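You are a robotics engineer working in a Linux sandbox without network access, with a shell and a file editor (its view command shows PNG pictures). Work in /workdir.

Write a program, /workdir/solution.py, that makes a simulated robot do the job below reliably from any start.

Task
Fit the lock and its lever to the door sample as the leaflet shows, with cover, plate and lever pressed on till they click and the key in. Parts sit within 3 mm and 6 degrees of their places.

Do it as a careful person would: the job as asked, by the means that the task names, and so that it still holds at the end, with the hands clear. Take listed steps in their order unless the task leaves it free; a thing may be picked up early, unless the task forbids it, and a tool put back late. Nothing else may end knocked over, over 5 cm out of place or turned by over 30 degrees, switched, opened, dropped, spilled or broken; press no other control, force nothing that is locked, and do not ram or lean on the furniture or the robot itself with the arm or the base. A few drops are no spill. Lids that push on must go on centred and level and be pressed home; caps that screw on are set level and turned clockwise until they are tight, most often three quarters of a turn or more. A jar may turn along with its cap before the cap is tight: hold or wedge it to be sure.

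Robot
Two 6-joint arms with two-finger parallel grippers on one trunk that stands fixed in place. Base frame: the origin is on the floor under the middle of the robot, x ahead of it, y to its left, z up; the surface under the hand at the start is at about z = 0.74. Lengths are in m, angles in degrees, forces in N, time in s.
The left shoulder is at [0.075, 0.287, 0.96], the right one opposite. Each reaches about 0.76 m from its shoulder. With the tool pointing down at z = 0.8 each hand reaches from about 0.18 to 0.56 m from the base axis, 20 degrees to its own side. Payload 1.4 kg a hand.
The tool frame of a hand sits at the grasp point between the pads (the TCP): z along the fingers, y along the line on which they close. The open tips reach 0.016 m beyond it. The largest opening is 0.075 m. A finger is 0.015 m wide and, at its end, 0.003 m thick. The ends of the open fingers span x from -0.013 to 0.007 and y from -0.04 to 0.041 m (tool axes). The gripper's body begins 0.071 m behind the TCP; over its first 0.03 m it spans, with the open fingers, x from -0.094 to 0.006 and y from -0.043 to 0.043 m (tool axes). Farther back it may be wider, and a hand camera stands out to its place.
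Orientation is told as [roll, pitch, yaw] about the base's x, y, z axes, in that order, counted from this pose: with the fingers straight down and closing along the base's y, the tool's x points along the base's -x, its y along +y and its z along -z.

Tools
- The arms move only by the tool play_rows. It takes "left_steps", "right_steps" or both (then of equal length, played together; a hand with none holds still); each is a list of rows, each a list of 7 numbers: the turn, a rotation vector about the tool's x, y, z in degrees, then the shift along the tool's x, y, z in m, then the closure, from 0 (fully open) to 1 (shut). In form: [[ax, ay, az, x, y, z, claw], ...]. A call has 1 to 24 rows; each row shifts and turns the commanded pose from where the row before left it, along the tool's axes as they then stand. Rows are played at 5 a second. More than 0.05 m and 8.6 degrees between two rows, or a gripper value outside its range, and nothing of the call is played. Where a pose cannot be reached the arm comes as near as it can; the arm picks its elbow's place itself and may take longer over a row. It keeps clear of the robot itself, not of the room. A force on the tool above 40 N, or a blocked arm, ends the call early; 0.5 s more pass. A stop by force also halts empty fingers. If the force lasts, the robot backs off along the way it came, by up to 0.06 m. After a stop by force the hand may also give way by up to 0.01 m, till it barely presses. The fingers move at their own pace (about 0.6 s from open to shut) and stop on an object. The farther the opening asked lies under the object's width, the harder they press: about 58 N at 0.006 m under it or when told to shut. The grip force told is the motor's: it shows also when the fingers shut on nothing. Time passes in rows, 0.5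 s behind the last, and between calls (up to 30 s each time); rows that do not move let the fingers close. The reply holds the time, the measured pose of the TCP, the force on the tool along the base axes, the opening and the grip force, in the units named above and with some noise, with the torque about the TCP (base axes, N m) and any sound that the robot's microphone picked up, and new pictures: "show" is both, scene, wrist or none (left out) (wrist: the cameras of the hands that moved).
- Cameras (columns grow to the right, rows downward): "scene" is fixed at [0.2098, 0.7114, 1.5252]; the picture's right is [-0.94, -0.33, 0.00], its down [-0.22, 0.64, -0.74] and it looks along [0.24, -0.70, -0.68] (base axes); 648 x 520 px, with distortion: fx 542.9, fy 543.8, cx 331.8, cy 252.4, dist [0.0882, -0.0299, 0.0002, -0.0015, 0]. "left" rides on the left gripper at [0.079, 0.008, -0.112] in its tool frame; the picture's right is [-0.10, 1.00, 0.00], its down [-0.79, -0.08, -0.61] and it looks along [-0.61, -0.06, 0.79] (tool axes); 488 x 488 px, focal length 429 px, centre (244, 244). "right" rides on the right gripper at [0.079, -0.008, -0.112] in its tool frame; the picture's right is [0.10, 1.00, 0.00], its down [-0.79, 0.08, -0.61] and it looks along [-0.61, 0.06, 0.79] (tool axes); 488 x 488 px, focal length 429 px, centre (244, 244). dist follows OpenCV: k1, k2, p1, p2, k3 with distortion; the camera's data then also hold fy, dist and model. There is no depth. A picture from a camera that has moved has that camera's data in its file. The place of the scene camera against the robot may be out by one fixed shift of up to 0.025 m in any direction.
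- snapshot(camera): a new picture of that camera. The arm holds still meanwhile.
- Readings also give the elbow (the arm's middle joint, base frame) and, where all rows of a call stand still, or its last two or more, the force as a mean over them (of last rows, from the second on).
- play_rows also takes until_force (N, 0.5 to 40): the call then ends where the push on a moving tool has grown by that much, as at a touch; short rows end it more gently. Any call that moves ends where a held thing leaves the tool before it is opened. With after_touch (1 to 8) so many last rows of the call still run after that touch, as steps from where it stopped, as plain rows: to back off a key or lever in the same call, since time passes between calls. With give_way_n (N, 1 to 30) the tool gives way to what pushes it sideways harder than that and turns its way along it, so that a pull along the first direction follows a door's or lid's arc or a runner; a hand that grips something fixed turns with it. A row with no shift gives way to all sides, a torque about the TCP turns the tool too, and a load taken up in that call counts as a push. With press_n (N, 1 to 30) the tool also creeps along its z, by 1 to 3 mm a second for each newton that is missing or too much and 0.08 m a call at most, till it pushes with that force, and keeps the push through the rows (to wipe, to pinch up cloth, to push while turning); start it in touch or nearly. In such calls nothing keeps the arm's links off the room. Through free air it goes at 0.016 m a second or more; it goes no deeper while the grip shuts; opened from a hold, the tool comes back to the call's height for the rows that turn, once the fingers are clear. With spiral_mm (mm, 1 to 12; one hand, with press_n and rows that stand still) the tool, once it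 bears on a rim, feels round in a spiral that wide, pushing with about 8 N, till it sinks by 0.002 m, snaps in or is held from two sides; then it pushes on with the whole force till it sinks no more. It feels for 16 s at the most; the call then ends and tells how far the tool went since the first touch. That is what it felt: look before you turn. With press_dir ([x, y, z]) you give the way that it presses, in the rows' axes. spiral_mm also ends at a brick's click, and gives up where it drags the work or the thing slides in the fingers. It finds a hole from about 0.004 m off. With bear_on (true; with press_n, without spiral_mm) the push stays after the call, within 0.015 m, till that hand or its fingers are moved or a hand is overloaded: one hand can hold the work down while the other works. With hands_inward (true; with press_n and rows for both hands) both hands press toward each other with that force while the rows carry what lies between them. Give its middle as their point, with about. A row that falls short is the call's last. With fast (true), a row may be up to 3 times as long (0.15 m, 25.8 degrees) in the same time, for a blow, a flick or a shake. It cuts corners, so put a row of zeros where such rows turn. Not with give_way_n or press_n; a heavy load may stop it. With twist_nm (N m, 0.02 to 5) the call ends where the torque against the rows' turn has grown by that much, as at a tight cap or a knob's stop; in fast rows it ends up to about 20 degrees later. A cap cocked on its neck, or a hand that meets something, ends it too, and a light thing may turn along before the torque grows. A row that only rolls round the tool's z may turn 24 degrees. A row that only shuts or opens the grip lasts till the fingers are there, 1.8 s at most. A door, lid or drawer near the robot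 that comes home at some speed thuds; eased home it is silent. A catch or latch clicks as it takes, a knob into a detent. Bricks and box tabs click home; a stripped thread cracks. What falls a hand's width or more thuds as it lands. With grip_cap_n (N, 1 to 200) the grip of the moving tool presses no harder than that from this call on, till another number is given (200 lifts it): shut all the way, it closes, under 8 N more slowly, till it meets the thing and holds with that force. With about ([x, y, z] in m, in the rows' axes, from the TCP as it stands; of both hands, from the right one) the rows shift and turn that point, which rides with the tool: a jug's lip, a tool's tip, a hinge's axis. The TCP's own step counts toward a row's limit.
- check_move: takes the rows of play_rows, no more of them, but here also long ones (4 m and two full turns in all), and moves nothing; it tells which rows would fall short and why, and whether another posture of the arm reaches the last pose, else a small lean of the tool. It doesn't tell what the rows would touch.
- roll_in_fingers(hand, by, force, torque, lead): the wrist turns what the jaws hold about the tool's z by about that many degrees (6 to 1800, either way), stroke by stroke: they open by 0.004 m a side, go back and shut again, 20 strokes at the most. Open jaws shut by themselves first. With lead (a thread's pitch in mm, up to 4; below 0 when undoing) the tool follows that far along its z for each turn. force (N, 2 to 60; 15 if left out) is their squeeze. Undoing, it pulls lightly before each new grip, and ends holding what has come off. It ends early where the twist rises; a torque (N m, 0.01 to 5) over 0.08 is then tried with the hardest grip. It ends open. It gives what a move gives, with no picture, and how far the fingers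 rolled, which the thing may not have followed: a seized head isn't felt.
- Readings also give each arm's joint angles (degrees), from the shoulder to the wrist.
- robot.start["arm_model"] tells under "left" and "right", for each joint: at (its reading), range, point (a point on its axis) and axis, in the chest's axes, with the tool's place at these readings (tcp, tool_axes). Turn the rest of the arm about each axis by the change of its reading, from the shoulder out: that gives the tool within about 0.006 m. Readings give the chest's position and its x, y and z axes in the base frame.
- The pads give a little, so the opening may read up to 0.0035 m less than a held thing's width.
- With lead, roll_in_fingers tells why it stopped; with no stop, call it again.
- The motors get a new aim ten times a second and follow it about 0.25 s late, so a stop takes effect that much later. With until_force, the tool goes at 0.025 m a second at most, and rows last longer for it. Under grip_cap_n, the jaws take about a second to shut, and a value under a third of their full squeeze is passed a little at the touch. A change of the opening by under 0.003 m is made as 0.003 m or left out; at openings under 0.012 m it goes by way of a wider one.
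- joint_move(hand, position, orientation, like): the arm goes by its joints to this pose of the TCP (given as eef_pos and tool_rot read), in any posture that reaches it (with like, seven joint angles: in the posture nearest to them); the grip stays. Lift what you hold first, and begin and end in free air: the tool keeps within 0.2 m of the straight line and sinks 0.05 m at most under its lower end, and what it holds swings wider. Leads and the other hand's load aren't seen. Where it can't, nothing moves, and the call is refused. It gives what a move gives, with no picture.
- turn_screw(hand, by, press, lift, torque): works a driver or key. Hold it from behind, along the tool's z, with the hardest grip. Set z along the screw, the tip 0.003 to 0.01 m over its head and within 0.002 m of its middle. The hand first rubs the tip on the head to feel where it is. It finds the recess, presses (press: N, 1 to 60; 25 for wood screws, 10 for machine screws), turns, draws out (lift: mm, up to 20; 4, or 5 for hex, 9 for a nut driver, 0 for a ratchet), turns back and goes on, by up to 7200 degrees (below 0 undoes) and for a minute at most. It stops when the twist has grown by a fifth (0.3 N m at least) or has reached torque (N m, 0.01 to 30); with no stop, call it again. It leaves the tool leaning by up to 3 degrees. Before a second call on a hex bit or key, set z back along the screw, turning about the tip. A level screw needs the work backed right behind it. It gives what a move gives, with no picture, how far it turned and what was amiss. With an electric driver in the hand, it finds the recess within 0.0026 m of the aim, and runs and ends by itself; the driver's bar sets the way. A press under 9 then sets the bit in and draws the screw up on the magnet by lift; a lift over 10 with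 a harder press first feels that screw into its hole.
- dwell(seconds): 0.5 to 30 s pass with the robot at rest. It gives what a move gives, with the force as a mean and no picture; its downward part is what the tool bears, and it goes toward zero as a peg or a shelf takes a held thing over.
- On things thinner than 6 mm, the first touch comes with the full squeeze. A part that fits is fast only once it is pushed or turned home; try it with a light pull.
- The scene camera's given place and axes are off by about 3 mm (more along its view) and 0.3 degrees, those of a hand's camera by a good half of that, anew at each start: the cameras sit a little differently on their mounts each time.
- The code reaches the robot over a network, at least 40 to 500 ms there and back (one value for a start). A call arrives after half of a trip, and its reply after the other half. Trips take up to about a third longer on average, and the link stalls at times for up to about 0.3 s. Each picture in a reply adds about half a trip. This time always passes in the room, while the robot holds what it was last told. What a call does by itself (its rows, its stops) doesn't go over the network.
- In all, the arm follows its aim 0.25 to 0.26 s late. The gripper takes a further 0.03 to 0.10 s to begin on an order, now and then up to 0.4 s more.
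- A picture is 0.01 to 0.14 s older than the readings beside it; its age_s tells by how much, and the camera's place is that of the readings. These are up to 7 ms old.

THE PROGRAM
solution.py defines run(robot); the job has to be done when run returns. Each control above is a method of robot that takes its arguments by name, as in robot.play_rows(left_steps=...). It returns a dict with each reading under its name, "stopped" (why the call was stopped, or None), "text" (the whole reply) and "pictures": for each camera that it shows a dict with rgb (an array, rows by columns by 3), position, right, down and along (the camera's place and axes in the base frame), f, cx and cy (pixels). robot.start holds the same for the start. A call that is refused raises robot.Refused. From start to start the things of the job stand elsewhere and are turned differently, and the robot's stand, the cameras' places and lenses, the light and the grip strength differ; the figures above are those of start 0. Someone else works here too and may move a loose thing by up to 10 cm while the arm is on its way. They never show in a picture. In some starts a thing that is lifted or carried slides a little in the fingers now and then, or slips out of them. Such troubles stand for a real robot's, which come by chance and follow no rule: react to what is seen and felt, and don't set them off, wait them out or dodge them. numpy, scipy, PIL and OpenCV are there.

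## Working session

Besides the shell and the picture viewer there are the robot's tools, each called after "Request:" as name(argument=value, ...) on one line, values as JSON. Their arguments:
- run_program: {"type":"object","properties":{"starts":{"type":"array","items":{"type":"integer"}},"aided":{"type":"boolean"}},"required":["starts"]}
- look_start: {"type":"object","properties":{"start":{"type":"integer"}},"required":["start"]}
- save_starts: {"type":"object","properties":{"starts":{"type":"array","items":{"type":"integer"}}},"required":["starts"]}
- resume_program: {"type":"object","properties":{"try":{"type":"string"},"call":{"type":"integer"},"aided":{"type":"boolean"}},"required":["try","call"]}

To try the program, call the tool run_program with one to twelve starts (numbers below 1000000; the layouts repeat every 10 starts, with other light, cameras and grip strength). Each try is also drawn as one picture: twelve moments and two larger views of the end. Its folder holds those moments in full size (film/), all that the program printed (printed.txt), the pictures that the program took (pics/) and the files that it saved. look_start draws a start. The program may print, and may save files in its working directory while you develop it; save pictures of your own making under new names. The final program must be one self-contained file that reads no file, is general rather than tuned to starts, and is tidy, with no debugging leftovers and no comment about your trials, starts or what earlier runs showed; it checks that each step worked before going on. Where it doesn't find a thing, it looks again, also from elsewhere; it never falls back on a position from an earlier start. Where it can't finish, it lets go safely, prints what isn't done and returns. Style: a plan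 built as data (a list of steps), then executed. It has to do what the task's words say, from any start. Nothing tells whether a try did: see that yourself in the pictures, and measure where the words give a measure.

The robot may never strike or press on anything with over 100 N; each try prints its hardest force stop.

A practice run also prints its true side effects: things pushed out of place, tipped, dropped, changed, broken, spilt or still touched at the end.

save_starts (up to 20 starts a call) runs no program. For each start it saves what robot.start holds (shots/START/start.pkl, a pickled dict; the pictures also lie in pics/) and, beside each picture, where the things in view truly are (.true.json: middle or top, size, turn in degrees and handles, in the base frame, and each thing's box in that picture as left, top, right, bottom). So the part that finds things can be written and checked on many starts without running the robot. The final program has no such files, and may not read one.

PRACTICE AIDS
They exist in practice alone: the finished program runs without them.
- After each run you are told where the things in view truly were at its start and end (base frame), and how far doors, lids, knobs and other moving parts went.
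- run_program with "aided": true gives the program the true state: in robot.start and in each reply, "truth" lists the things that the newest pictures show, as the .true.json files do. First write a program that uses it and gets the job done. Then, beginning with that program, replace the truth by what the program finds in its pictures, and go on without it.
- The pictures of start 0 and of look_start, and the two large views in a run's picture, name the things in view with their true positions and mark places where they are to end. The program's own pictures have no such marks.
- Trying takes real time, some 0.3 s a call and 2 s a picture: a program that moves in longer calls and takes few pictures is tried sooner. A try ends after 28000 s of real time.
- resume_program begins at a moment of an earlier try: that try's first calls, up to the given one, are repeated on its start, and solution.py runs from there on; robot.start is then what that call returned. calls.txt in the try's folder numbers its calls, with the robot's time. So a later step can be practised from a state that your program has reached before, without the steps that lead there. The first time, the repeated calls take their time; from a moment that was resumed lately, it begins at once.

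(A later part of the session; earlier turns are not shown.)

```bash
cd /workdir && cat src/g_arms.py src/h_parts.py src/i_search.py
```

```text
# ---------------------------------------------------------------- moving

class Setback(Exception):
    """A step did not go as it should."""


class Missing(Setback):
    """A thing is not where it was believed to be."""


class Moved(Setback):
    """A thing was found away from where it was believed to be."""


def downward(azimuth, lean):
    """Tool axes with level closing: straight down, leaned forward by some degrees, turned to an azimuth."""
    return turn(Z, azimuth) @ turn(Y, -lean) @ np.diag([-1.0, 1, -1])


def eased(count):
    """Shares of a way for rows that start and stop gently."""
    t = np.arange(1, count + 1) / count
    return t - 0.6 * np.sin(2 * np.pi * t) / (2 * np.pi)


class Arms:
    """Moves the hands to true poses along ways that are clear of all that is known.

    The joints are springs with friction. So an arm's aim leads its joints by what its load and
    the wanted push bend them, by a learnt bias and by the play that friction leaves.
    """

    OPEN = 0.075
    PLAY = np.array([0.35, 0.65, 0.55, 0.6, 0.6, 0.45])
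    TRAIL = np.array([0.2, 0.3, 0.12, 0.2, 0.28, 0.2])

    def __init__(self, robot, eyes):
        self.robot, self.eyes, self.belief = robot, eyes, eyes.belief
        self.chains = self.belief.chains
        self.claw = {hand: 0.0 for hand in HANDS}
        self.held = {hand: None for hand in HANDS}
        self.width = {hand: 0.0 for hand in HANDS}
        self.clicks = 0
        self.weight = {hand: (0.0, 0 * Z) for hand in HANDS}
        self.bias = {hand: np.zeros(6) for hand in HANDS}
        self.idle_bias, self.trail = dict(self.bias), dict(self.bias)
        self.push = {hand: 0 * Z for hand in HANDS}
        self.point = dict(self.push)
        self.aim = {hand: self.belief.q[hand].copy() for hand in HANDS}
        self.absorb(robot.start)

    def absorb(self, reply):
        self.reply = reply
        for hand in HANDS:
            self.belief.moved(hand, read_pose(reply, hand), self.trail[hand])
            self.belief.give[hand] = self.aim[hand] - self.belief.q[hand] - self.bias[hand]
            self.eyes.opening[hand] = reply[hand + "_gripper_width"]
        return reply

    def listen(self, reply):
        heard = " ".join(line for line in reply["text"].splitlines() if line.startswith("heard"))
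        self.clicks += "snap" in heard or "click" in heard

    def send(self, hand, rows, **options):
        """Plays rows and makes sure that what was held is still there."""
        reply = self.absorb(self.robot.play_rows(**{hand + "_steps": rows}, **options))
        self.listen(reply)
        if reply["stopped"] or "out of reach" in reply["text"]:
            self.aim[hand], self.push[hand] = self.steady(hand, self.belief.q[hand]), 0 * Z
            self.idle_bias[hand] = None
            self.absorb(reply)
        name = self.held[hand]
        if name and ("left the tool" in (reply["stopped"] or "") or self.eyes.opening[hand] < 0.4 * self.width[hand]):
            self.release(hand, "table")
            raise Missing("the %s slipped out of the fingers" % name)
        return reply

    def release(self, hand, parent):
        """Takes note that the hand no longer bears what it held."""
        self.belief.hang(self.held[hand], parent)
        self.held[hand], self.width[hand] = None, 0.0
        self.weight[hand] = 0.0, 0 * Z
        if self.idle_bias[hand] is not None:
            self.bias[hand] = self.idle_bias[hand]

    def picture(self, hand):
        reply = self.robot.snapshot(camera=hand)
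        self.listen(reply)
        return self.eyes.open_picture(hand, reply["pictures"][hand])

    def as_read(self, hand, q):
        """What the joints will read in free air when they truly stand so."""
        weight, middle = self.weight[hand]
        q = q - self.belief.offsets(hand, q)
        return q + FLEX * self.bending(hand, q, weight * Z, middle) if weight else q

    def margin(self, hand, tool):
        chain = self.chains[hand]
        return chain.margin(chain.joints(tool) - np.degrees(self.belief.errors[hand][:6]))

    def within_reach(self, hand, tool, most=10):
        """The pose leaned about its TCP as little as it takes to keep off the joints' limits."""
        across = np.cross(Z, unit((tool[:3, 3] - self.chains[hand].base) * (1, 1, 0)))
        leaned = [pose(tool[:3, 3], turn(across, lean) @ tool[:3, :3]) for lean in sorted(range(-most, most + 1), key=abs)]
        return next((option for option in leaned if self.margin(hand, option) > 4), tool)

    def bending(self, hand, q, force, point, torque=0 * Z):
        """The degrees by which the joints give when the tool bears with a force at one of its points."""
        tool, points, lines = self.chains[hand].links(q + np.degrees(self.belief.errors[hand][:6]))
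        return np.degrees((np.cross(lines, carry(tool, point) - points) @ force + lines @ torque) / STIFFNESS)

    def steady(self, hand, q):
        """The aim that holds the arm at these joints in free air."""
        weight, middle = self.weight[hand]
        return q + self.bias[hand] + self.bending(hand, q, weight * Z, middle)

    def weigh(self, hand, middle):
        """Learns the weight of what the hand carries from how far the arm sags."""
        q = self.belief.q[hand]
        per_newton = self.bending(hand, q, Z, middle) / self.PLAY
        if self.idle_bias[hand] is not None:
            sag = (self.aim[hand] - q - self.idle_bias[hand]) / self.PLAY
            self.weight[hand] = per_newton @ sag / (per_newton @ per_newton), middle
            self.bias[hand] = self.idle_bias[hand]
        return self.weight[hand][0]

    def lag(self, hand):
        return self.aim[hand] - self.steady(hand, self.belief.q[hand])

    def play(self, hand, aims, free=True):
        """Plays rows through these aims. In free air, what friction can't explain goes into the bias."""
        chain, rows, reached = self.chains[hand], [], []
        for aim in aims:
            before = reached[-1] if reached else self.aim[hand]
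            aim = np.clip(aim, chain.limits[:, 0] + 1, chain.limits[:, 1] - 1)
            count = 1 + int(max(np.divide(apart(chain.tool(before), chain.tool(aim)), (0.04, 7))))
            for a, b in zip(np.linspace(before, aim, count + 1), np.linspace(before, aim, count + 1)[1:]):
                step = six_of(inv(chain.tool(a)) @ chain.tool(b))
                rows.append([*np.degrees(step[3:]).tolist(), *step[:3].tolist(), self.claw[hand]])
                reached.append(b)
        for first in range(0, len(rows), 24):
            self.aim[hand] = reached[first:first + 24][-1]
            reply = self.send(hand, rows[first:first + 24])
            if reply["stopped"] or "out of reach" in reply["text"]:
                return reply
        if free:
            lag = self.lag(hand) - self.trail[hand]
            self.bias[hand] = self.bias[hand] + lag - 0.45 * np.clip(lag, -self.PLAY, self.PLAY)
        return reply

    def follow(self, hand, path, force=0 * Z, point=0 * Z, free=True):
        """Leads the joints along a path of readings, while a point of the tool comes to bear with a force."""
        aims, before = [], self.belief.q[hand]
        lag = self.trail[hand]
        for q, push in zip(path, np.linspace(self.push[hand], force, len(path) + 1)[1:]):
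            lag = np.clip(lag + 1.5 * (q - before), -self.TRAIL, self.TRAIL)
            aims.append(self.steady(hand, q) + lag + (1 + FLEX) * self.bending(hand, q, push, point if force.any() else self.point[hand]))
            before = q
        self.trail[hand], self.push[hand], self.point[hand] = lag, force, point
        return self.play(hand, aims, free and not force.any())

    def shove(self, hand, force):
        """Adds a force to the push for a moment."""
        harder = self.aim[hand] + (1 + FLEX) * self.bending(hand, self.belief.q[hand], force, self.point[hand])
        return self.play(hand, [harder, harder, self.aim[hand]], free=False)

    def fingers(self, hand, opening):
        self.claw[hand] = float(np.clip(1 - opening / self.OPEN, 0, 1))
        return self.play(hand, [self.aim[hand]] * 3, free=False)

    def trace(self, hand, poses, **options):
        """Goes through these poses, a row for each."""
        return self.follow(hand, [self.as_read(hand, self.chains[hand].joints(tool)) for tool in poses], **options)

    def glide(self, hand, tool, pace=0.012, rows=2, **options):
        """Goes in a straight line, by about `pace` a row."""
        start = self.belief.place(hand)
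        distance, angle = apart(start, tool)
        spin = rotvec(inv(start) @ tool)
        shares = eased(rows + int(max(distance / pace, angle / 3.5)))
        poses = [shifted(start @ pose(axes=rot(t * spin)), t * (tool - start)[:3, 3]) for t in shares]
        return self.trace(hand, poses, **options)

    def reach(self, hand, tool, pace=0.012):
        """Glides through free air till the tool is about there."""
        for _ in range(4):
            distance, angle = apart(self.belief.place(hand), tool)
            if distance < 0.006 and angle < 2:
                return
            self.glide(hand, tool, pace)

    # -- room

    def bodies(self, hand, q, opening, load):
        """The shapes of an arm, and of a load given as (shape, pose in the tool), where these joints put them."""
        tool, points, lines = self.chains[hand].links(q)
        back = unit(points[2] - points[3])
        found = [(hand_shape(round(opening / 0.002) * 0.002), tool),
                 (forearm_shape(), pose(points[3], np.c_[np.cross(lines[3], back), lines[3], back]))]
        return found + ([(load[0], tool @ load[1])] if load else [])

    def load(self, hand):
        name = self.held[hand]
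        return name and (self.eyes.shapes[name], self.belief.local[name])

    def obstacles(self, hand, without=()):
        names = [name for name in self.eyes.shapes if name not in (*without, *self.held.values())]
        return [(self.eyes.shapes[name], self.belief.place(name)) for name in names]

    def other_arm(self, hand):
        other = HANDS[hand == "left"]
        return self.bodies(other, self.belief.joints(other), self.eyes.opening[other], self.load(other))

    def room(self, bodies, obstacles, table=True, limit=0.03):
        """The least room between these bodies and the obstacles, up to a limit."""
        least = limit
        for shape, place in bodies:
            if table:
                least = min(least, carry(inv(self.belief.place("table")) @ place, shape.cloud)[:, 2].min())
            least = min([least] + [gap(shape, place, *obstacle, limit) for obstacle in obstacles])
        return least

    def admits(self, hand, tool, room=0.01):
        """Whether the open hand reaches a pose and has this much room there."""
        bodies = self.bodies(hand, self.chains[hand].joints(tool), self.OPEN, self.load(hand))
        return self.margin(hand, tool) > 3 and self.room(bodies, self.obstacles(hand), limit=room) >= room

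    def up(self):
        return self.belief.place("table")[:3, 2]

    def raised(self, hand, q, degrees):
        """Joints that swing the arm up from the shoulder and keep the tool's pitch as far as they can."""
        return q + (0, -degrees, 0, min(degrees, max(self.chains[hand].limits[3, 1] - 6 - q[3], 0)), 0, 0)

    def route(self, hand, goal):
        """Joint waypoints to a goal; the way is lifted as much as it takes to be clear."""
        start = self.belief.joints(hand)
        obstacles = self.obstacles(hand) + self.other_arm(hand)
        opening = max(self.eyes.opening[hand], self.OPEN * (1 - self.claw[hand]))

        def room(q):
            return self.room(self.bodies(hand, q, opening, self.load(hand)), obstacles)
        ends = [(q, min(room(q), 0.025) - 0.003) for q in (start, goal)]
        best = (-np.inf, None)
        for first, last in ((0, 0), (6, 6), (12, 12), (18, 6), (6, 18), (20, 20), (30, 30), (42, 42)):
            way = [start, self.raised(hand, start, first), self.raised(hand, goal, last), goal]
            worst = np.inf
            for a, b in zip(way, way[1:]):
                for q in np.linspace(a, b, 2 + int(np.abs((b - a) * (1, 1, 0.7, 0.5, 0.4, 0.4)).max() / 3))[1:]:
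                    needed = min([0.022] + [near + 0.0015 * np.abs(q - end).max() for end, near in ends])
                    worst = min(worst, room(q) - needed) if worst > best[0] else worst
            if worst > best[0]:
                best = worst, way
            if worst >= 0:
                break
        if best[0] < -0.014:
            raise Setback("no clear way for the %s hand" % hand)
        return best[1]

    def travel(self, hand, tool):
        """Goes through free air by the joints. After a stop it backs off upward and sets out once more."""
        chain = self.chains[hand]
        for _ in range(2):
            way = [self.as_read(hand, q) for q in self.route(hand, chain.joints(tool))]
            fine = np.vstack([np.linspace(a, b, 40) for a, b in zip(way, way[1:])])
            poses = [chain.tool(q) for q in fine]
            costs = np.cumsum([0] + [max(np.divide(apart(a, b), (0.028, 4.8))) + 1e-9 for a, b in zip(poses, poses[1:])])
            marks = eased(2 + int(costs[-1])) * costs[-1]
            path = list(np.array([np.interp(marks, costs, column) for column in fine.T]).T)
            stopped = self.follow(hand, path + path[-1:])["stopped"]
            if not stopped:
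                return self.reach(hand, tool)
            self.rise(hand, 0.04)
        raise Setback("the %s hand was stopped on its way: %s" % (hand, stopped))

    def rise(self, hand, height):
        self.reach(hand, self.within_reach(hand, shifted(self.belief.place(hand), height * Z), 20), 0.006)

    def polar(self, hand, radius, azimuth, height, lean):
        """A tool pose by its distance from the arm's base and its azimuth, counted outward."""
        azimuth *= 1 if hand == "left" else -1
        place = self.chains[hand].base * (1, 1, 0) + turn(Z, azimuth) @ (radius, 0, TABLE + height)
        return pose(place, downward(azimuth, lean))

    def park(self, hand):
        home = self.polar(hand, 0.19, 20, 0.28, 3)
        if apart(self.belief.place(hand), home)[0] > 0.03:
            self.travel(hand, home)


# ---------------------------------------------------------------- the parts, their seats and their grips

class Grip:
    """A way to hold a part: the tool's pose in the part's frame and the point between the pads."""

    def __init__(self, tool, point, width, cost, way, tolerance):
        self.tool, self.point, self.width, self.cost = tool, np.array(point) * MM, width * MM, cost
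        self.way, self.tolerance = way, np.array(tolerance) * MM


def grips_from_above(point, width, azimuths, cost=0.0, ahead=2.0, leans=range(-15, 60, 5)):
    """Grips with level closing that bring the fingertips' lowest corner down to a point."""
    found = []
    for azimuth in azimuths:
        for lean in leans:
            axes = downward(azimuth, lean)
            corner = min(((7, 0, 16), (-5, 0, 15)), key=lambda tip: (axes @ tip)[2])
            place = np.add(point, turn(Z, azimuth) @ X * -ahead * np.sign(lean + 5)) - axes @ corner
            found.append(Grip(pose(place * MM, axes), point, width, cost + 0.12 * abs(lean - 5), -Z, (1.3, 1.3, 1.2)))
    return found


def lock_grips():
    """Grips from the front: one pad under the forend, the other over it with its tip on the case."""
    found = []
    for dip in range(14, 23, 2):
        along, _, up = turn(Y, dip).T
        for y in (-30, -17, -4):
            lower, upper = np.array([-55, y, -9.8]), np.array([-52, y, 9.8])
            tip = lower + along * (13.5 + (upper - lower) @ along)
            width = max((upper - lower) @ up, (7 - tip[2]) / up[2] - 0.5)
            for swing in range(-16, 25, 4):
                for side in (-1, 1):
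                    axes = turn(Y, dip) @ turn(Z, swing) @ np.c_[side * Y, side * Z, X]
                    place = tip + up * width / 2 - axes @ (1, 0, 15.5)
                    cost = 0.35 * (dip - 14) ** 2 + 0.1 * abs(swing) + 0.15 * (y + 30)
                    found.append(Grip(pose(place * MM, axes), (lower + upper) / 2, width, cost, along, (3, 2.5, 1.0)))
    return found


class Part:
    """How a part is taken and fitted. Lengths are given in millimetres, the seat in the door's frame.

    The part is lifted by `lift` to get free and starts `standoff` before its seat. Its `tip` may
    catch at the distances `catches`, and over the last `snap` it has to be pressed. A part with
    an `entry` pose goes in askew at first.
    """

    def __init__(self, name, seat, grips, lift, standoff, tip=(0, 0, 0), catches=(), snap=0, turns=(0,), twists=True,
                 way=-Z, slack=14, weight=0.3, middle=(0, 0, 0), entry=None):
        self.name, self.grips, self.turns, self.twists = name, grips, turns, twists
        self.seat, self.way, self.weight = pose(np.array(seat) * MM), way, weight
        self.askew, self.entry = entry is not None, np.eye(4) if entry is None else entry
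        self.lift, self.standoff, self.snap, self.slack = lift * MM, standoff * MM, snap * MM, slack * MM
        self.tip, self.middle, self.catches = np.array(tip) * MM, np.array(middle) * MM, np.array(catches) * MM


LEADING_CORNER = np.array([24.7, -112.3, 0])
LOCK_DEPTH = 76.6


def parts():
    all_round = range(0, 360, 15)
    return {part.name: part for part in [
        Part("lock", (0, 0, -19.8), lock_grips(), 30, 85, way=X, slack=20, weight=4.4, middle=(-18, -30, 0),
             entry=about(LEADING_CORNER, turn(Z, 3) @ turn(Y, 3))),
        Part("cylinder", (0, -72, 13.3),
             grips_from_above((0, -3, -10.5), 17, (90, 270)) + grips_from_above((0, -8, -10.5), 33, (0, 180), 3)
             + grips_from_above((0, -1, -10.5), 17, (80, 100, 260, 280), 6),
             15, 60, (0, -6, -68), (54.7, 41.9), weight=2.3, middle=(0, -6, -34)),
        Part("spindle", (0, 0, 37), grips_from_above((0, 0, -18), 8, range(0, 360, 90)),
             32, 60, (0, 0, -92), (55, 42.2), turns=range(0, 360, 90), middle=(0, 0, -46)),
        Part("rose", (0, 0, 7.7), grips_from_above((0, 0, -6), 50, all_round),
             18, 52, (0, 0, -7.8), (38, 10), turns=(0, 180), slack=20),
        Part("cover", (0, 0, 9), grips_from_above((0, 0, -7), 54, all_round),
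             12, 43, (0, 0, -5), (30, 7.7), 4, turns=all_round, twists=False, slack=20),
        Part("plate", (0, -80.1, 8.9), grips_from_above((0, 0, -7), 54, all_round),
             12, 21, (0, 8.1, -8.9), (13.3,), 4, slack=20,
             entry=pose(2.5 * MM * Y) @ about((0, 8.1, -8.9), turn(X, -12))),
        Part("lever", (0, 0, 9), grips_from_above((0, 0, 28), 19, (0, 180)),
             32, 35, (0, 0, 0), (28.5,), 8, weight=1.5, middle=(45, 0, 45)),
        Part("key", (0, -72, 43.3),
             grips_from_above((0, 0, -16), 5.7, (90, 270)) + grips_from_above((0, 0, -16), 24.9, (0, 180), 3),
             32, 33, (0, 0, -56), (26,)),
    ]}


ON_HOLDER = {"spindle": (spindle_shape, (-40, 75, 67), 0), "rose": (rose_shape, (30, 60, 7.7), 0),
             "lever": (lever_shape, (19.7, -60, 0), 2.2), "key": (key_shape, (-40, -60, 30), 0)}


# ---------------------------------------------------------------- looking

class Lookout:
    """Takes the cameras to where they see what is wanted."""

    SURVEY = [(0.33, -35, 0.33, 20), (0.42, -33, 0.26, 24), (0.33, 8, 0.33, 20), (0.2, 10, 0.27, 3), (0.2, -40, 0.27, 3)]
    FARTHER = [(0.3, 25, 0.3, 8), (0.42, 20, 0.3, 18), (0.42, -8, 0.3, 18), (0.14, -15, 0.3, -5), (0.22, 50, 0.3, 0),
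               (0.3, -60, 0.3, 8), (0.28, -15, 0.24, 5)]

    def __init__(self, arms):
        self.arms, self.eyes, self.belief = arms, arms.eyes, arms.belief
        self.calibrated = set()

    def landmarks(self, picture):
        for name in ("door", "holder"):
            if name in self.eyes.shapes:
                self.eyes.see(picture, name, quality=0.5, count=45)

    def look(self, hand, *names, **options):
        """Takes a picture and fits the landmarks and the named things. Gives the last one's fit."""
        picture = self.arms.picture(hand)
        self.landmarks(picture)
        return [None, *[self.eyes.see(picture, name, **options) for name in names]][-1]

    def confirm(self, hand, name):
        """Looks whether a thing is where it is believed to be. One on the table may have shifted or be turned."""
        picture = self.arms.picture(hand)
        self.landmarks(picture)
        fit = self.eyes.see(picture, name, (spread(0.5, 0.3), spread(2, 1.5)), 0.5)
        if self.belief.parent[name] == "table" and (not fit or name == "cylinder" and fit.quality < 0.66):
            x, y = self.belief.local[name][:2, 3]
            if self.spot(picture, name, (x - 0.12, x + 0.12, y - 0.12, y + 0.12), fit.quality + 0.05 if fit else 0):
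                return
        if not fit:
            raise Missing("the %s is not where it was" % name)

    def calibrate(self, picture):
        """Ties an arm's errors to the door sample by a first sight of it."""
        self.eyes.see_fingers(picture)
        fits = self.eyes.candidates(picture, "door", (0.4, 0.72, -0.2, 0.2))
        if not fits or not self.eyes.convincing("door", fits[0]):
            return
        if "door" in self.eyes.shapes:
            self.belief.learn(picture.camera, "door", fits[0].place, fits[0].information, fits[0].pull)
        else:
            self.eyes.settle(picture, "door", fits[0])
            self.eyes.add("stand", stand_shape(), "door", np.eye(4), spread(0, 0))
        self.calibrated.add(picture.hand)

    def spot(self, picture, name, area=BENCH, quality=0.0):
        """Searches a picture for a thing that rests on the table and enters it if it is there."""
        if name == "cover" and "holder" not in self.eyes.shapes:
            return False
        blockers = [(shape, place, 0.008) for shape, place, _ in self.eyes.blockers(picture, name)]
        fits = [fit for fit in self.eyes.candidates(picture, name, area) if self.eyes.convincing(name, fit)
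                and fit.quality > quality and (name != "cover" or picture.unblocked(fit.place[None, :3, 3], blockers)[0])]
        note(picture, name, fits[0] if fits else Fit(np.eye(4)), -1)
        if not fits:
            return False
        self.eyes.settle(picture, name, fits[0])
        if name == "lock":
            self.eyes.add("rest", rest_shape(), "table", self.belief.local[name], spread(0, 0))
        if name == "holder":
            for key, (shape, place, droop) in ON_HOLDER.items():
                if self.belief.parent.get(key, "holder") == "holder":
                    self.eyes.add(key, shape(), "holder", pose(np.array(place) * MM, turn(Y, droop)), spread(0.6, 1.5))
        return True

    def scan(self, hand, view, names, area=BENCH):
        """Takes a picture from a viewpoint and searches it for those of the things that are not yet found."""
        self.arms.park(HANDS[hand == "left"])
        self.arms.travel(hand, view)
        picture = self.arms.picture(hand)
        if hand in self.calibrated:
            self.landmarks(picture)
        else:
            self.calibrate(picture)
        for name in names if hand in self.calibrated else ():
            if name not in self.eyes.shapes:
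                self.spot(picture, name, area)
            elif name != "holder":
                self.eyes.see(picture, name, quality=0.55, count=self.eyes.kinds[name].least[1])

    def survey(self, names):
        """Looks round with both hands till all these things are found."""
        for views in (self.SURVEY, self.FARTHER, self.SURVEY):
            for hand in HANDS[::-1]:
                for view in views:
                    if len(self.calibrated) == 2 and all(name in self.eyes.shapes for name in names):
                        return
                    self.scan(hand, self.arms.polar(hand, *view), names)
        missing = [name for name in ("door", *names) if name not in self.eyes.shapes]
        if missing or len(self.calibrated) < 2:
            raise Setback("could not find the " + ", ".join(missing or ["door"]))

    def sights(self, hand, tool, points):
        """How well the hand's camera would see each of these points from a pose of the tool."""
        mount = self.belief.local[hand + " camera"]
        seen, eye = carry(inv(tool @ mount), points), (tool @ mount)[:3, 3]
        free = (np.abs(seen[:, :2]).max(1) < 0.48 * seen[:, 2]) & (seen[:, 2] > 0.1)
        free &= ~finger_shape(Arms.OPEN).hides(carry(inv(tool), points), mount[:3, 3], 0.006)
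        for shape, place in self.arms.obstacles(hand):
            free &= ~shape.hides(carry(inv(place), points), carry(inv(place), eye))
        return free * np.minimum(0.3 / np.linalg.norm(seen, axis=1), 1) ** 3

    def find_again(self, name):
        """Searches for a thing round where it was, from the viewpoints that show most, and then everywhere."""
        x, y = self.belief.between("table", name)[0][:2, 3]
        for key in [name] + [key for key in ON_HOLDER if self.belief.parent[key] == name]:
            self.eyes.shapes.pop(key, None)
        steps = np.arange(-0.1, 0.11, 0.025)
        points = carry(self.belief.place("table"), [(x + dx, y + dy, 0.02) for dx in steps for dy in steps])
        views = [(hand, self.arms.polar(hand, *view)) for hand in HANDS for view in self.SURVEY + self.FARTHER]
        sights = [self.sights(*view, points) for view in views]
        unseen = np.ones(len(points))
        for _ in range(6):
            best = int(np.argmax(np.dot(sights, unseen)))
            unseen *= 1 - 0.8 * sights[best]
            sights[best] = 0 * unseen
            self.scan(*views[best], [name], (x - 0.16, x + 0.16, y - 0.16, y + 0.16))
            if name in self.eyes.shapes:
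                return
        self.survey([name])
```

```bash
cd /workdir && cat src/j_plan.py src/k_job.py
```

```text
# ---------------------------------------------------------------- choosing hands and grips

class Choice:
    """A hand, a grip and the pose that the part is to be brought to."""

    def __init__(self, cost, hand, grip, goal):
        self.cost, self.hand, self.grip, self.goal = cost, hand, grip, goal


class Planner:
    STANDS = ("holder", "rest")
    FITTED = ("door", "rose", "cover", "plate", "cylinder")

    def __init__(self, arms):
        self.arms, self.eyes, self.belief = arms, arms.eyes, arms.belief

    def pick_poses(self, hand, part, grip, place):
        """The tool's poses for taking a part that stands at a place: coming near, holding, lifted."""
        tool = place @ grip.tool
        near = self.arms.within_reach(hand, shifted(tool, -0.032 * place[:3, :3] @ grip.way))
        return [near, tool, shifted(tool, (part.lift + 0.008) * Z)]

    def seat_poses(self, part, grip, seat):
        """The tool's poses for fitting a part: before its seat and in it."""
        door = self.belief.place("door")
        return [door @ shifted(seat, -part.standoff * part.way) @ part.entry @ grip.tool,
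                door @ shifted(seat, -0.03 * part.way[0] * part.way) @ grip.tool]

    def strain(self, hand, poses):
        """A cost for nearing the joints' limits, without bound beyond them."""
        margin = min(self.arms.margin(hand, tool) for tool in poses)
        return np.inf if margin < 3 else 30 / margin

    def bodies(self, hand, part, grip, tool):
        """The gripper, the forearm and the part at a pose of the tool."""
        load = self.eyes.shapes[part.name], inv(grip.tool)
        return self.arms.bodies(hand, self.arms.chains[hand].joints(tool), grip.width + part.slack, load)

    def crowding(self, hand, part, grip, poses, support, without=()):
        """A cost for coming near other things, without bound at a touch. The fingertips may near the support."""
        arms = self.arms
        support = [name for name in support if self.belief.parent.get(name) in ("table", "door") and name != part.name
                   and (name in ("door", *self.STANDS) or self.belief.parent[name] == "door")]
        obstacles = arms.obstacles(hand, (part.name, *support, *without))
        supports = [(self.eyes.shapes[name], self.belief.place(name)) for name in support if name in self.eyes.shapes]
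        loose = [(self.eyes.shapes[name], self.belief.place(name)) for name in self.loose() if name not in (part.name, *without)]
        opening = round((grip.width + part.slack) / 0.002) * 0.002
        least = 0.015
        for tool in poses:
            gripper, forearm, load = self.bodies(hand, part, grip, tool)
            least = arms.room([(hand_shape(opening, False), tool), forearm], supports, limit=least - 0.002) + 0.002
            least = arms.room([gripper, forearm], obstacles, False, least)
            least = arms.room([load], loose, False, least)
            if least < 0.004:
                return np.inf
        return 0.05 / least

    def loose(self):
        """The small parts that stand on the table."""
        return [name for name in ("cylinder", "plate", "cover") if name in self.eyes.shapes and self.belief.parent[name] == "table"]

    def choose(self, part, place, without=()):
        """The best way to bring a part from a place straight to its seat, or None."""
        options = []
        for hand in HANDS:
            for grip in part.grips:
                cost = grip.cost + self.strain(hand, [place @ grip.tool])
                if cost < np.inf:
                    cost = grip.cost + self.strain(hand, self.pick_poses(hand, part, grip, place))
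                for spin in part.turns if cost < np.inf else ():
                    seat = part.seat @ flat(0, 0, 0, spin)
                    options.append(Choice(cost + self.strain(hand, self.seat_poses(part, grip, seat)), hand, grip, seat))
        best = Choice(np.inf, None, None, None)
        for option in sorted(options, key=lambda option: option.cost):
            if option.cost + 6.5 >= best.cost:
                break
            hand, grip = option.hand, option.grip
            option.cost += self.crowding(hand, part, grip, self.pick_poses(hand, part, grip, place), self.STANDS, without)
            if option.cost < best.cost:
                option.cost += self.crowding(hand, part, grip, self.seat_poses(part, grip, option.goal), self.FITTED, without)
            best = min(best, option, key=lambda choice: choice.cost)
        return best if best.hand else None

    def swept(self, part, choice):
        """The shapes of arm and part at the poses that a choice leads through."""
        hand, grip = choice.hand, choice.grip
        poses = self.pick_poses(hand, part, grip, self.belief.place(part.name)) + self.seat_poses(part, grip, choice.goal)
        return [body for tool in poses for body in self.bodies(hand, part, grip, tool)]

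    def best_grips(self, part, poses_of, support, most=16):
        """The cheapest hands and grips that manage the poses which a function gives for each."""
        ranked = sorted(((grip.cost + self.strain(hand, poses_of(hand, grip)), hand, grip) for hand in HANDS
                         for grip in part.grips), key=lambda entry: entry[0])
        found = []
        for cost, hand, grip in ranked:
            if cost < np.inf and sum(entry[1] == hand for entry in found) < most:
                cost += self.crowding(hand, part, grip, poses_of(hand, grip), support)
                if cost < np.inf:
                    found.append((cost, hand, grip))
        return found

    def detour(self, part, avoid=()):
        """The best way to stand a part on a free spot of the table from which it can be fitted, or None."""
        place, table = self.belief.place(part.name), self.belief.place("table")
        firsts = self.best_grips(part, lambda hand, grip: self.pick_poses(hand, part, grip, place), self.STANDS)
        seconds = self.best_grips(part, lambda hand, grip: self.seat_poses(part, grip, part.seat), self.FITTED, 4)
        shape, resting = self.eyes.shapes[part.name], self.eyes.kinds[part.name].resting
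        obstacles = self.arms.obstacles(None, [part.name]) + list(avoid)
        options = []
        for x in np.arange(0.28, 0.47, 0.045):
            for y in np.arange(-0.3, 0.31, 0.06):
                room = self.arms.room([(shape, table @ flat(x, y, 0, 0) @ resting)], obstacles, False, 0.07)
                for yaw in range(0, 360, 20) if room > 0.035 and firsts and seconds else ():
                    goal = flat(x, y, 0, yaw) @ resting
                    first, second = (min(((cost + self.strain(hand, [table @ goal @ grip.tool]), hand, grip)
                                          for cost, hand, grip in group), key=lambda entry: entry[0]) for group in (firsts, seconds))
                    cost = first[0] + second[0] + 0.2 / room + 5 * apart(table @ goal, place)[0]
                    options.append(Choice(cost, *first[1:], goal))
        found = []
        for option in sorted(options, key=lambda option: option.cost)[:60]:
            if len(found) < 5 and all(apart(option.goal, other.goal)[0] > 0.01 for other in found):
                poses = self.pick_poses(option.hand, part, option.grip, table @ option.goal)
                option.cost += self.strain(option.hand, poses) + self.crowding(option.hand, part, option.grip, poses, ())
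                onward = option.cost < np.inf and self.choose(part, table @ option.goal)
                if onward:
                    option.cost += onward.cost
                    found.append(option)
        return min(found, key=lambda option: option.cost, default=None)


# ---------------------------------------------------------------- the job

class Fitter:
    ATTEMPTS = 7

    def __init__(self, robot):
        self.eyes = Eyes(robot.start)
        self.arms = Arms(robot, self.eyes)
        self.lookout = Lookout(self.arms)
        self.planner = Planner(self.arms)
        self.belief = self.eyes.belief
        self.parts = parts()

    def survey(self, *names):
        for hand in HANDS:
            self.arms.park(hand)
        self.lookout.survey(names)

    def fit(self, name):
        """Fetches a part and fits it. What has gone missing is searched for, and the step is begun again."""
        part = self.parts[name]
        for attempt in range(self.ATTEMPTS):
            try:
                choice = self.make_way(part)
                self.take(part, choice)
                mark("held " + name, choice)
                self.put_in(part, choice)
                return
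            except Moved as trouble:
                note("MOVED", trouble)
            except Missing as trouble:
                note("MISSING", trouble)
                self.recover()
        raise Setback("the %s could not be fetched" % name)

    def put_in(self, part, choice):
        if part.name == "lock":
            self.slide_lock_in(choice.hand)
            self.let_go(part, choice, "door")
            self.push_lock_home(choice.hand, choice.grip)
        else:
            self.fit_from_above(part, choice.hand, choice.goal)
            self.let_go(part, choice, "door")
            self.check_seat(part, choice)

    def recover(self):
        hand, name = self.busy
        self.arms.claw[hand] = 0.0
        self.arms.rise(hand, 0.03)
        self.lookout.find_again("holder" if self.belief.parent[name] == "holder" else name)

    def make_way(self, part):
        """Gives a way to fit a part. If need be, things in its way or the part itself are stood elsewhere first."""
        planner = self.planner
        for _ in range(4):
            place = self.belief.place(part.name)
            others = [name for name in planner.loose() if name != part.name]
            choice, unhindered = planner.choose(part, place), planner.choose(part, place, others)
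            if choice and choice.cost < unhindered.cost + 12:
                return choice
            avoid = planner.swept(part, unhindered) if unhindered else []
            if unhindered:
                name = min(others, key=lambda key: self.arms.room(avoid, [(self.eyes.shapes[key], self.belief.place(key))], False))
            else:
                name = part.name
            detour = name in planner.loose() and planner.detour(self.parts[name], avoid)
            if choice and not detour:
                return choice
            if not detour:
                break
            self.take(self.parts[name], detour)
            self.set_down(self.parts[name], detour)
        raise Setback("no hand can bring the %s to its place" % part.name)

    # -- taking and letting go

    def settle(self, hand, aim, tolerance, point=0 * Z, tries=8):
        """Corrects the tool's pose till one of its points is within a tolerance along each of its axes."""
        for _ in range(tries):
            off = inv(aim) @ self.belief.place(hand)
            note("  settle", (carry(off, point) - point) / MM, np.degrees(rotvec(off)))
            if (np.abs(carry(off, point) - point) < tolerance).all() and np.abs(rotvec(off)).max() < np.radians(1.2):
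                return True
            self.arms.glide(hand, aim, 0.006)
        return False

    def in_fingers(self, hand, shift_mm, turn_degrees):
        """The doubt about a held thing's pose after it may have slid between the pads."""
        slopes = adjoint(inv(self.belief.local[self.arms.held[hand]]) @ pose(0.008 * Z))
        return slopes @ spread(np.array([1, 0.2, 1]) * shift_mm, np.array([0.3, 1, 0.3]) * turn_degrees) @ slopes.T

    def look_at_load(self, hand):
        """Looks how a thing sits in the fingers."""
        doubts = spread(0.5, 0.3), self.in_fingers(hand, 2.5, 3), self.in_fingers(hand, 6, 10)
        self.lookout.look(hand, self.arms.held[hand], doubts=doubts)

    def take(self, part, choice):
        arms, belief, name, hand, grip = self.arms, self.belief, part.name, choice.hand, choice.grip
        note("TAKE", name, hand, choice.cost, grip.tool[:3, 2] * 10, grip.width)

        def aim(back=0.0, far=0.0):
            tool = belief.place(name) @ shifted(grip.tool, -back * grip.way) @ pose(-far * Z)
            return arms.within_reach(hand, tool, 10 if back else 0)

        def watch():
            self.lookout.confirm(hand, name)
            distance, angle = apart(planned, belief.place(name))
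            if distance > 0.02 or angle > 12:
                raise Moved("the %s has moved" % name)
        self.busy, planned = (hand, name), belief.place(name)
        arms.park(HANDS[hand == "left"])
        far = [(back, far) for back, far in ((0.04, 0.06), (0.05, 0.035), (0.065, 0)) if arms.admits(hand, aim(back, far))]
        for view in far[:1] + [(0.028, 0)]:
            if not far or view is not far[0]:
                arms.claw[hand] = max(0, 1 - (grip.width + part.slack) / arms.OPEN)
            arms.travel(hand, aim(*view))
            watch()
        arms.glide(hand, aim(0.016), 0.006)
        arms.glide(hand, aim(0.005), 0.006)
        self.settle(hand, aim(), 1.5 * grip.tolerance)
        watch()
        self.settle(hand, aim(), grip.tolerance)
        arms.idle_bias[hand] = arms.bias[hand]
        width = arms.fingers(hand, 0)[hand + "_gripper_width"]
        note("closed", width / MM, grip.width / MM)
        if not max(grip.width - 0.006, 0.4 * grip.width) < width < grip.width + 0.004:
            arms.fingers(hand, grip.width + part.slack)
            raise Missing("the fingers did not close on the %s" % name)
        stood_in_holder = belief.parent[name] == "holder"
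        belief.hang(name, hand)
        self.eyes.shapes[name] = self.eyes.shapes[name].unshaded()
        middle = carry(belief.local[name], part.middle)
        arms.held[hand], arms.width[hand], arms.weight[hand] = name, width, (part.weight, middle)
        if stood_in_holder:
            self.pull_out(part, hand)
        else:
            arms.glide(hand, shifted(belief.place(hand), (part.lift + 0.008) * arms.up()), 0.006)
            note("weight", arms.weigh(hand, middle))
        belief.loosen(name, spread(1.5, 2))
        self.look_at_load(hand)
        note("in hand", six_of(inv(grip.tool) @ belief.between(name, hand)[0]))

    def pull_out(self, part, hand):
        """Draws a part upright out of the holder, rocking it a little. If the holder comes along, it goes back."""
        arms, belief = self.arms, self.belief
        held, weight = belief.local[part.name], arms.weight[hand]
        place = belief.between("holder", part.name)[0]
        upright = belief.place("holder") @ flat(*place[:3, 3], yaw_of(place))
        for tilt in (0 * Z, -Y, Y, X, -X):
            heights = np.r_[0, 0, np.linspace(0, part.lift + 0.008, 12), part.lift + 0.008]
            rocking = [0.7 * np.array([np.cos(2 * k), np.sin(2 * k), 0]) * (2 < k < 11) + tilt for k in range(len(heights))]
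            arms.trace(hand, [upright @ pose(height * Z) @ about(part.tip / MM, rot(np.radians(lean))) @ inv(held)
                              for height, lean in zip(heights, rocking)])
            excess = arms.weigh(hand, weight[1]) - part.weight
            note("excess", excess)
            if excess < 1 or excess < 2.2 and self.eyes.see(arms.picture(hand), "holder"):
                return
            arms.glide(hand, upright @ inv(held), 0.004, free=False)
            arms.weight[hand] = weight
            arms.glide(hand, upright @ inv(held), rows=4, free=False)
        raise Setback("the %s sticks in the holder" % part.name)

    def let_go(self, part, choice, parent):
        """Eases the arm, opens the fingers and draws them back."""
        arms, belief, hand = self.arms, self.belief, choice.hand
        arms.release(hand, parent)
        arms.glide(hand, belief.place(hand), rows=4, free=False)
        arms.fingers(hand, choice.grip.width + part.slack)
        way = belief.place(part.name)[:3, :3] @ choice.grip.way
        arms.reach(hand, arms.within_reach(hand, shifted(belief.place(hand), -0.032 * way)), 0.006)

    def set_down(self, part, choice):
        arms, belief, hand, name = self.arms, self.belief, choice.hand, part.name

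        def aim(height):
            return belief.place("table") @ shifted(choice.goal, height * Z) @ inv(belief.local[name])
        arms.travel(hand, aim(0.02))
        self.look_at_load(hand)
        self.settle(hand, aim(0.008), 0.002)
        arms.glide(hand, aim(-0.002), 0.002, force=-(2 + part.weight) * Z, point=carry(belief.local[name], part.tip))
        self.let_go(part, choice, "table")
        place = belief.local[name]
        belief.put(name, "table", flat(*place[:2, 3], 0, yaw_of(place)) @ self.eyes.kinds[name].resting, spread((3, 3, 0.4), (0.1, 0.1, 3)))
        self.lookout.confirm(hand, name)

    # -- the lock

    def lock_tool(self, hand, depth, inset=0.0, rise=0.0, yaw=0.0, pitch=0.0):
        """The tool's pose that puts the lock's leading corner so many millimetres into the mortise."""
        place = shifted(self.parts["lock"].seat, np.array([depth - LOCK_DEPTH, inset, rise]) * MM)
        askew = about(LEADING_CORNER, turn(Z, yaw) @ turn(Y, pitch))
        return self.belief.place("door") @ place @ askew @ inv(self.belief.local["lock"])

    def lock_corner(self):
        """Depth, inset and rise of the lock's leading corner in millimetres."""
        off = inv(self.parts["lock"].seat) @ self.belief.between("door", "lock")[0]
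        corner = carry(off, LEADING_CORNER * MM) / MM - LEADING_CORNER + LOCK_DEPTH * X
        note("  corner", corner, np.degrees(rotvec(off)))
        return corner

    def catch_mortise(self, hand, offset):
        """Sets the lock's leading corner on the door's edge and slides it up or down till it drops in."""
        arms = self.arms
        corner = carry(self.belief.local["lock"], LEADING_CORNER * MM)
        arms.glide(hand, self.lock_tool(hand, 1.5, 5, offset, 3, 3), 0.003, free=False)
        depth, _, rise = self.lock_corner()
        way, strength = -np.sign(rise - offset), 0.0
        for _ in range(12):
            force = np.array([2, 0, way * strength])
            arms.glide(hand, self.lock_tool(hand, depth + 1, 5, offset, 3, 3), force=force, point=corner)
            depth, _, rise = self.lock_corner()
            if depth > 3.5:
                return True
            way, strength = (-way, 0.3) if way * (rise - offset) > 1.5 else (way, strength + 0.4)
        return False

    def slide_lock_in(self, hand):
        """Leads the lock into the mortise, corner first, as far as the fingers can follow."""
        arms = self.arms
        corner, rear = carry(self.belief.local["lock"], np.array([LEADING_CORNER, (24.7, -30, 0)]) * MM)
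        arms.travel(hand, self.lock_tool(hand, -12, 5, 25, 3, 3))
        for offset in (0, 0, -1.5, 1.5, 0, -3, 3):
            for back in (-12, -8):
                self.belief.loosen("lock", spread(0.3, 0.5))
                self.look_at_load(hand)
                arms.glide(hand, self.lock_tool(hand, back, 5, offset, 3, 3), 0.006)
            if not self.catch_mortise(hand, offset):
                continue
            depth = min(self.lock_corner()[0], 6)
            arms.glide(hand, self.lock_tool(hand, depth, -1, 0, 3, 1), rows=4, force=np.array([1.5, -1.5, 0]), point=corner)
            arms.glide(hand, self.lock_tool(hand, 14, -1, 0, 1.5), 0.002, force=np.array([2, -1, 0]), point=corner)
            for push in np.arange(2, 7, 0.5):
                depth = self.lock_corner()[0]
                if depth > 48:
                    return
                arms.glide(hand, self.lock_tool(hand, min(depth + 15, 50)), 0.003, force=push * X, point=rear)
            arms.glide(hand, self.lock_tool(hand, -8), 0.004, force=-X, point=rear)
        raise Setback("the lock does not go into the mortise")

    def push_lock_home(self, hand, grip):
        """Pushes the forend into its recess with the shut fingers."""
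        arms, belief, seat = self.arms, self.belief, self.parts["lock"].seat
        tip = np.array([1, 0, 16]) * MM

        def aim(out, y):
            place = carry(seat, np.array([-55 - out, y, 0]) * MM) - grip.tool[:3, :3] @ tip
            return belief.place("door") @ pose(place, grip.tool[:3, :3])
        arms.fingers(hand, 0.002)
        for y in (-30, -45, -12, -30):
            belief.loosen("lock", spread((2, 0.5, 0.5), 0.3))
            self.lookout.look(hand, "lock")
            out = LOCK_DEPTH - self.lock_corner()[0]
            self.settle(hand, aim(out + 6, y), 0.002)
            arms.glide(hand, aim(out - 2, y), 0.004, free=False)
            arms.glide(hand, aim(0, y), 0.003, force=2.5 * X, point=tip)
            note("  tip", (inv(aim(0, y)) @ belief.place(hand))[:3, 3] / MM)
            arms.glide(hand, aim(0, y), rows=5, force=9 * X, point=tip)
            arms.glide(hand, belief.place(hand), rows=4, force=X, point=tip)
            short = (aim(0, y) - belief.place(hand))[0, 3]
            note("  short", short / MM)
            arms.glide(hand, aim(30, y), 0.006)
            belief.put("lock", "door", shifted(seat, -max(short, 0) * X), spread((2, 0.5, 0.4), 0.2))
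            self.lookout.look(hand, "lock")
            if short < 0.002 and self.lock_corner()[0] > LOCK_DEPTH - 3.5:
                belief.put("lock", "door", seat, spread(0.3, 0.1))
                return
        raise Setback("the lock does not go home")

    # -- the parts that go in from above

    def over_seat(self, part, seat, height, twist=0.0):
        """The tool's pose that holds a part at a height over its seat."""
        place = shifted(seat, height * Z) @ about(part.tip / MM, turn(Z, twist))
        return self.belief.place("door") @ place @ inv(self.belief.local[part.name])

    def off_seat(self, part, seat):
        """How far the part's tip is from its place, along the door's axes."""
        place = self.belief.between("door", part.name)[0]
        off = carry(place, part.tip) - carry(seat, part.tip)
        note("  off", off / MM, np.degrees(rotvec(place @ inv(seat))))
        return off

    def hover(self, part, hand, seat):
        """Brings a part just over where it goes in, by sight."""
        for height in (part.standoff + 0.004, part.standoff, part.catches[0] + 0.004):
            self.look_at_load(hand)
            aim = self.over_seat(part, seat @ part.entry, height)
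            self.settle(hand, aim, 0.0015, carry(self.belief.local[part.name], part.tip), 3)

    def hook_on(self, part, hand, seat):
        """Sets a tilted part on, draws its low end against what it goes over, and levels it."""
        tip, height = carry(self.belief.local[part.name], part.tip), part.catches[0] - 0.0015
        for entry, force in ((part.entry, (0, 0, -1.2)), (part.entry, (0, -2.9, -1.5)), (np.eye(4), (0, -2, -2))):
            self.arms.glide(hand, self.over_seat(part, seat @ entry, height - 0.001), 0.003, 4, force=np.array(force), point=tip)
            height = self.off_seat(part, seat)[2]
        return height < part.catches[0] - 0.0025

    def feel_in(self, part, hand, seat):
        """Lowers a part with a light push. Where it catches, it is nudged and twisted about till it sinks."""
        arms = self.arms
        tip = carry(self.belief.local[part.name], part.tip)
        if not part.askew:
            arms.glide(hand, self.over_seat(part, seat, part.catches[0] - 0.0025), 0.002, free=False)
        elif not self.hook_on(part, hand, seat):
            return False
        lowest, stalls, strength = part.catches[0], 0, 0.0
        while stalls < 14:
            *aside, height = self.off_seat(part, seat)
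            if np.hypot(*aside) > 0.007 or height < -0.006:
                return False
            if height < part.snap + 0.0015:
                return True
            if height < lowest - 0.002:
                lowest, stalls, strength = height, 0, 0.0
                goal = max([height - 0.015, -0.002] + [catch - 0.002 for catch in part.catches if catch < height - 0.001])
                arms.glide(hand, self.over_seat(part, seat, goal), 0.003, 3, force=-0.6 * Z, point=tip)
                continue
            stalls += 1
            strength = np.clip(strength + (0.35 if np.hypot(*aside) < 0.002 else -0.2), 0, 2.5)
            nudge_way = unit(np.array([np.cos(2.4 * stalls), np.sin(2.4 * stalls)]) - np.divide(aside, 0.0012))
            twist = part.twists * min(0.4 * (stalls - 1), 3.5) * np.sin(1.9 * stalls)
            force = np.r_[strength * nudge_way, -1.3 - 0.1 * stalls]
            arms.glide(hand, self.over_seat(part, seat, height - 0.001, twist), 0.003, 4, force=force, point=tip)
        return False

    def press(self, part, hand, seat):
        """Bears on a held part. One that has to click gets ever harder shoves till it does."""
        arms, point, clicks = self.arms, self.belief.local[part.name][:3, 3], self.arms.clicks
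        for force in (12, 16, 20, 24, 28, 32, 35) if part.snap else (0,):
            aim = self.over_seat(part, seat, self.off_seat(part, seat)[2] - 0.001)
            arms.glide(hand, aim, rows=4, force=-(8 if part.snap else 3) * arms.up(), point=point)
            if force:
                arms.shove(hand, (8 - force) * arms.up())
                note("  shove", force)
            if arms.clicks > clicks:
                return True
        return not part.snap

    def fit_from_above(self, part, hand, seat):
        arms = self.arms
        arms.travel(hand, self.over_seat(part, seat @ part.entry, part.standoff + 0.012))
        for aside in ((0, 0), (0, 0), (-1.2, 0), (1.2, 0), (0, 1.2), (0, -1.2)):
            clicks, aim = arms.clicks, shifted(seat, np.r_[aside, 0] * MM)
            self.hover(part, hand, aim)
            if self.feel_in(part, hand, aim) and (part.snap and arms.clicks > clicks or self.press(part, hand, seat)):
                return
            note("AGAIN")
            arms.glide(hand, self.belief.place(hand), rows=4, free=False)
            rise = part.standoff + 0.008 - self.off_seat(part, seat)[2]
            arms.glide(hand, shifted(self.belief.place(hand), rise * arms.up()), 0.004, free=False)
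            arms.glide(hand, self.over_seat(part, seat @ part.entry, part.standoff + 0.008), 0.004)
            self.belief.loosen(part.name, self.in_fingers(hand, 1.5, 2))
        raise Setback("the %s does not go in" % part.name)

    def check_seat(self, part, choice):
        """Looks whether a part that was let go sits in its place."""
        self.belief.put(part.name, "door", choice.goal, spread((0.4, 0.4, 1.5), (0.5, 0.5, 2)))
        seen = self.lookout.look(choice.hand, part.name, doubts=(spread(0.5, 0.3), spread((0.5, 0.5, 5), 1)))
        if not seen or self.off_seat(part, choice.goal)[2] > 0.003:
            raise Setback("the %s does not sit in its place" % part.name)


def mark(*what):
    pass
```

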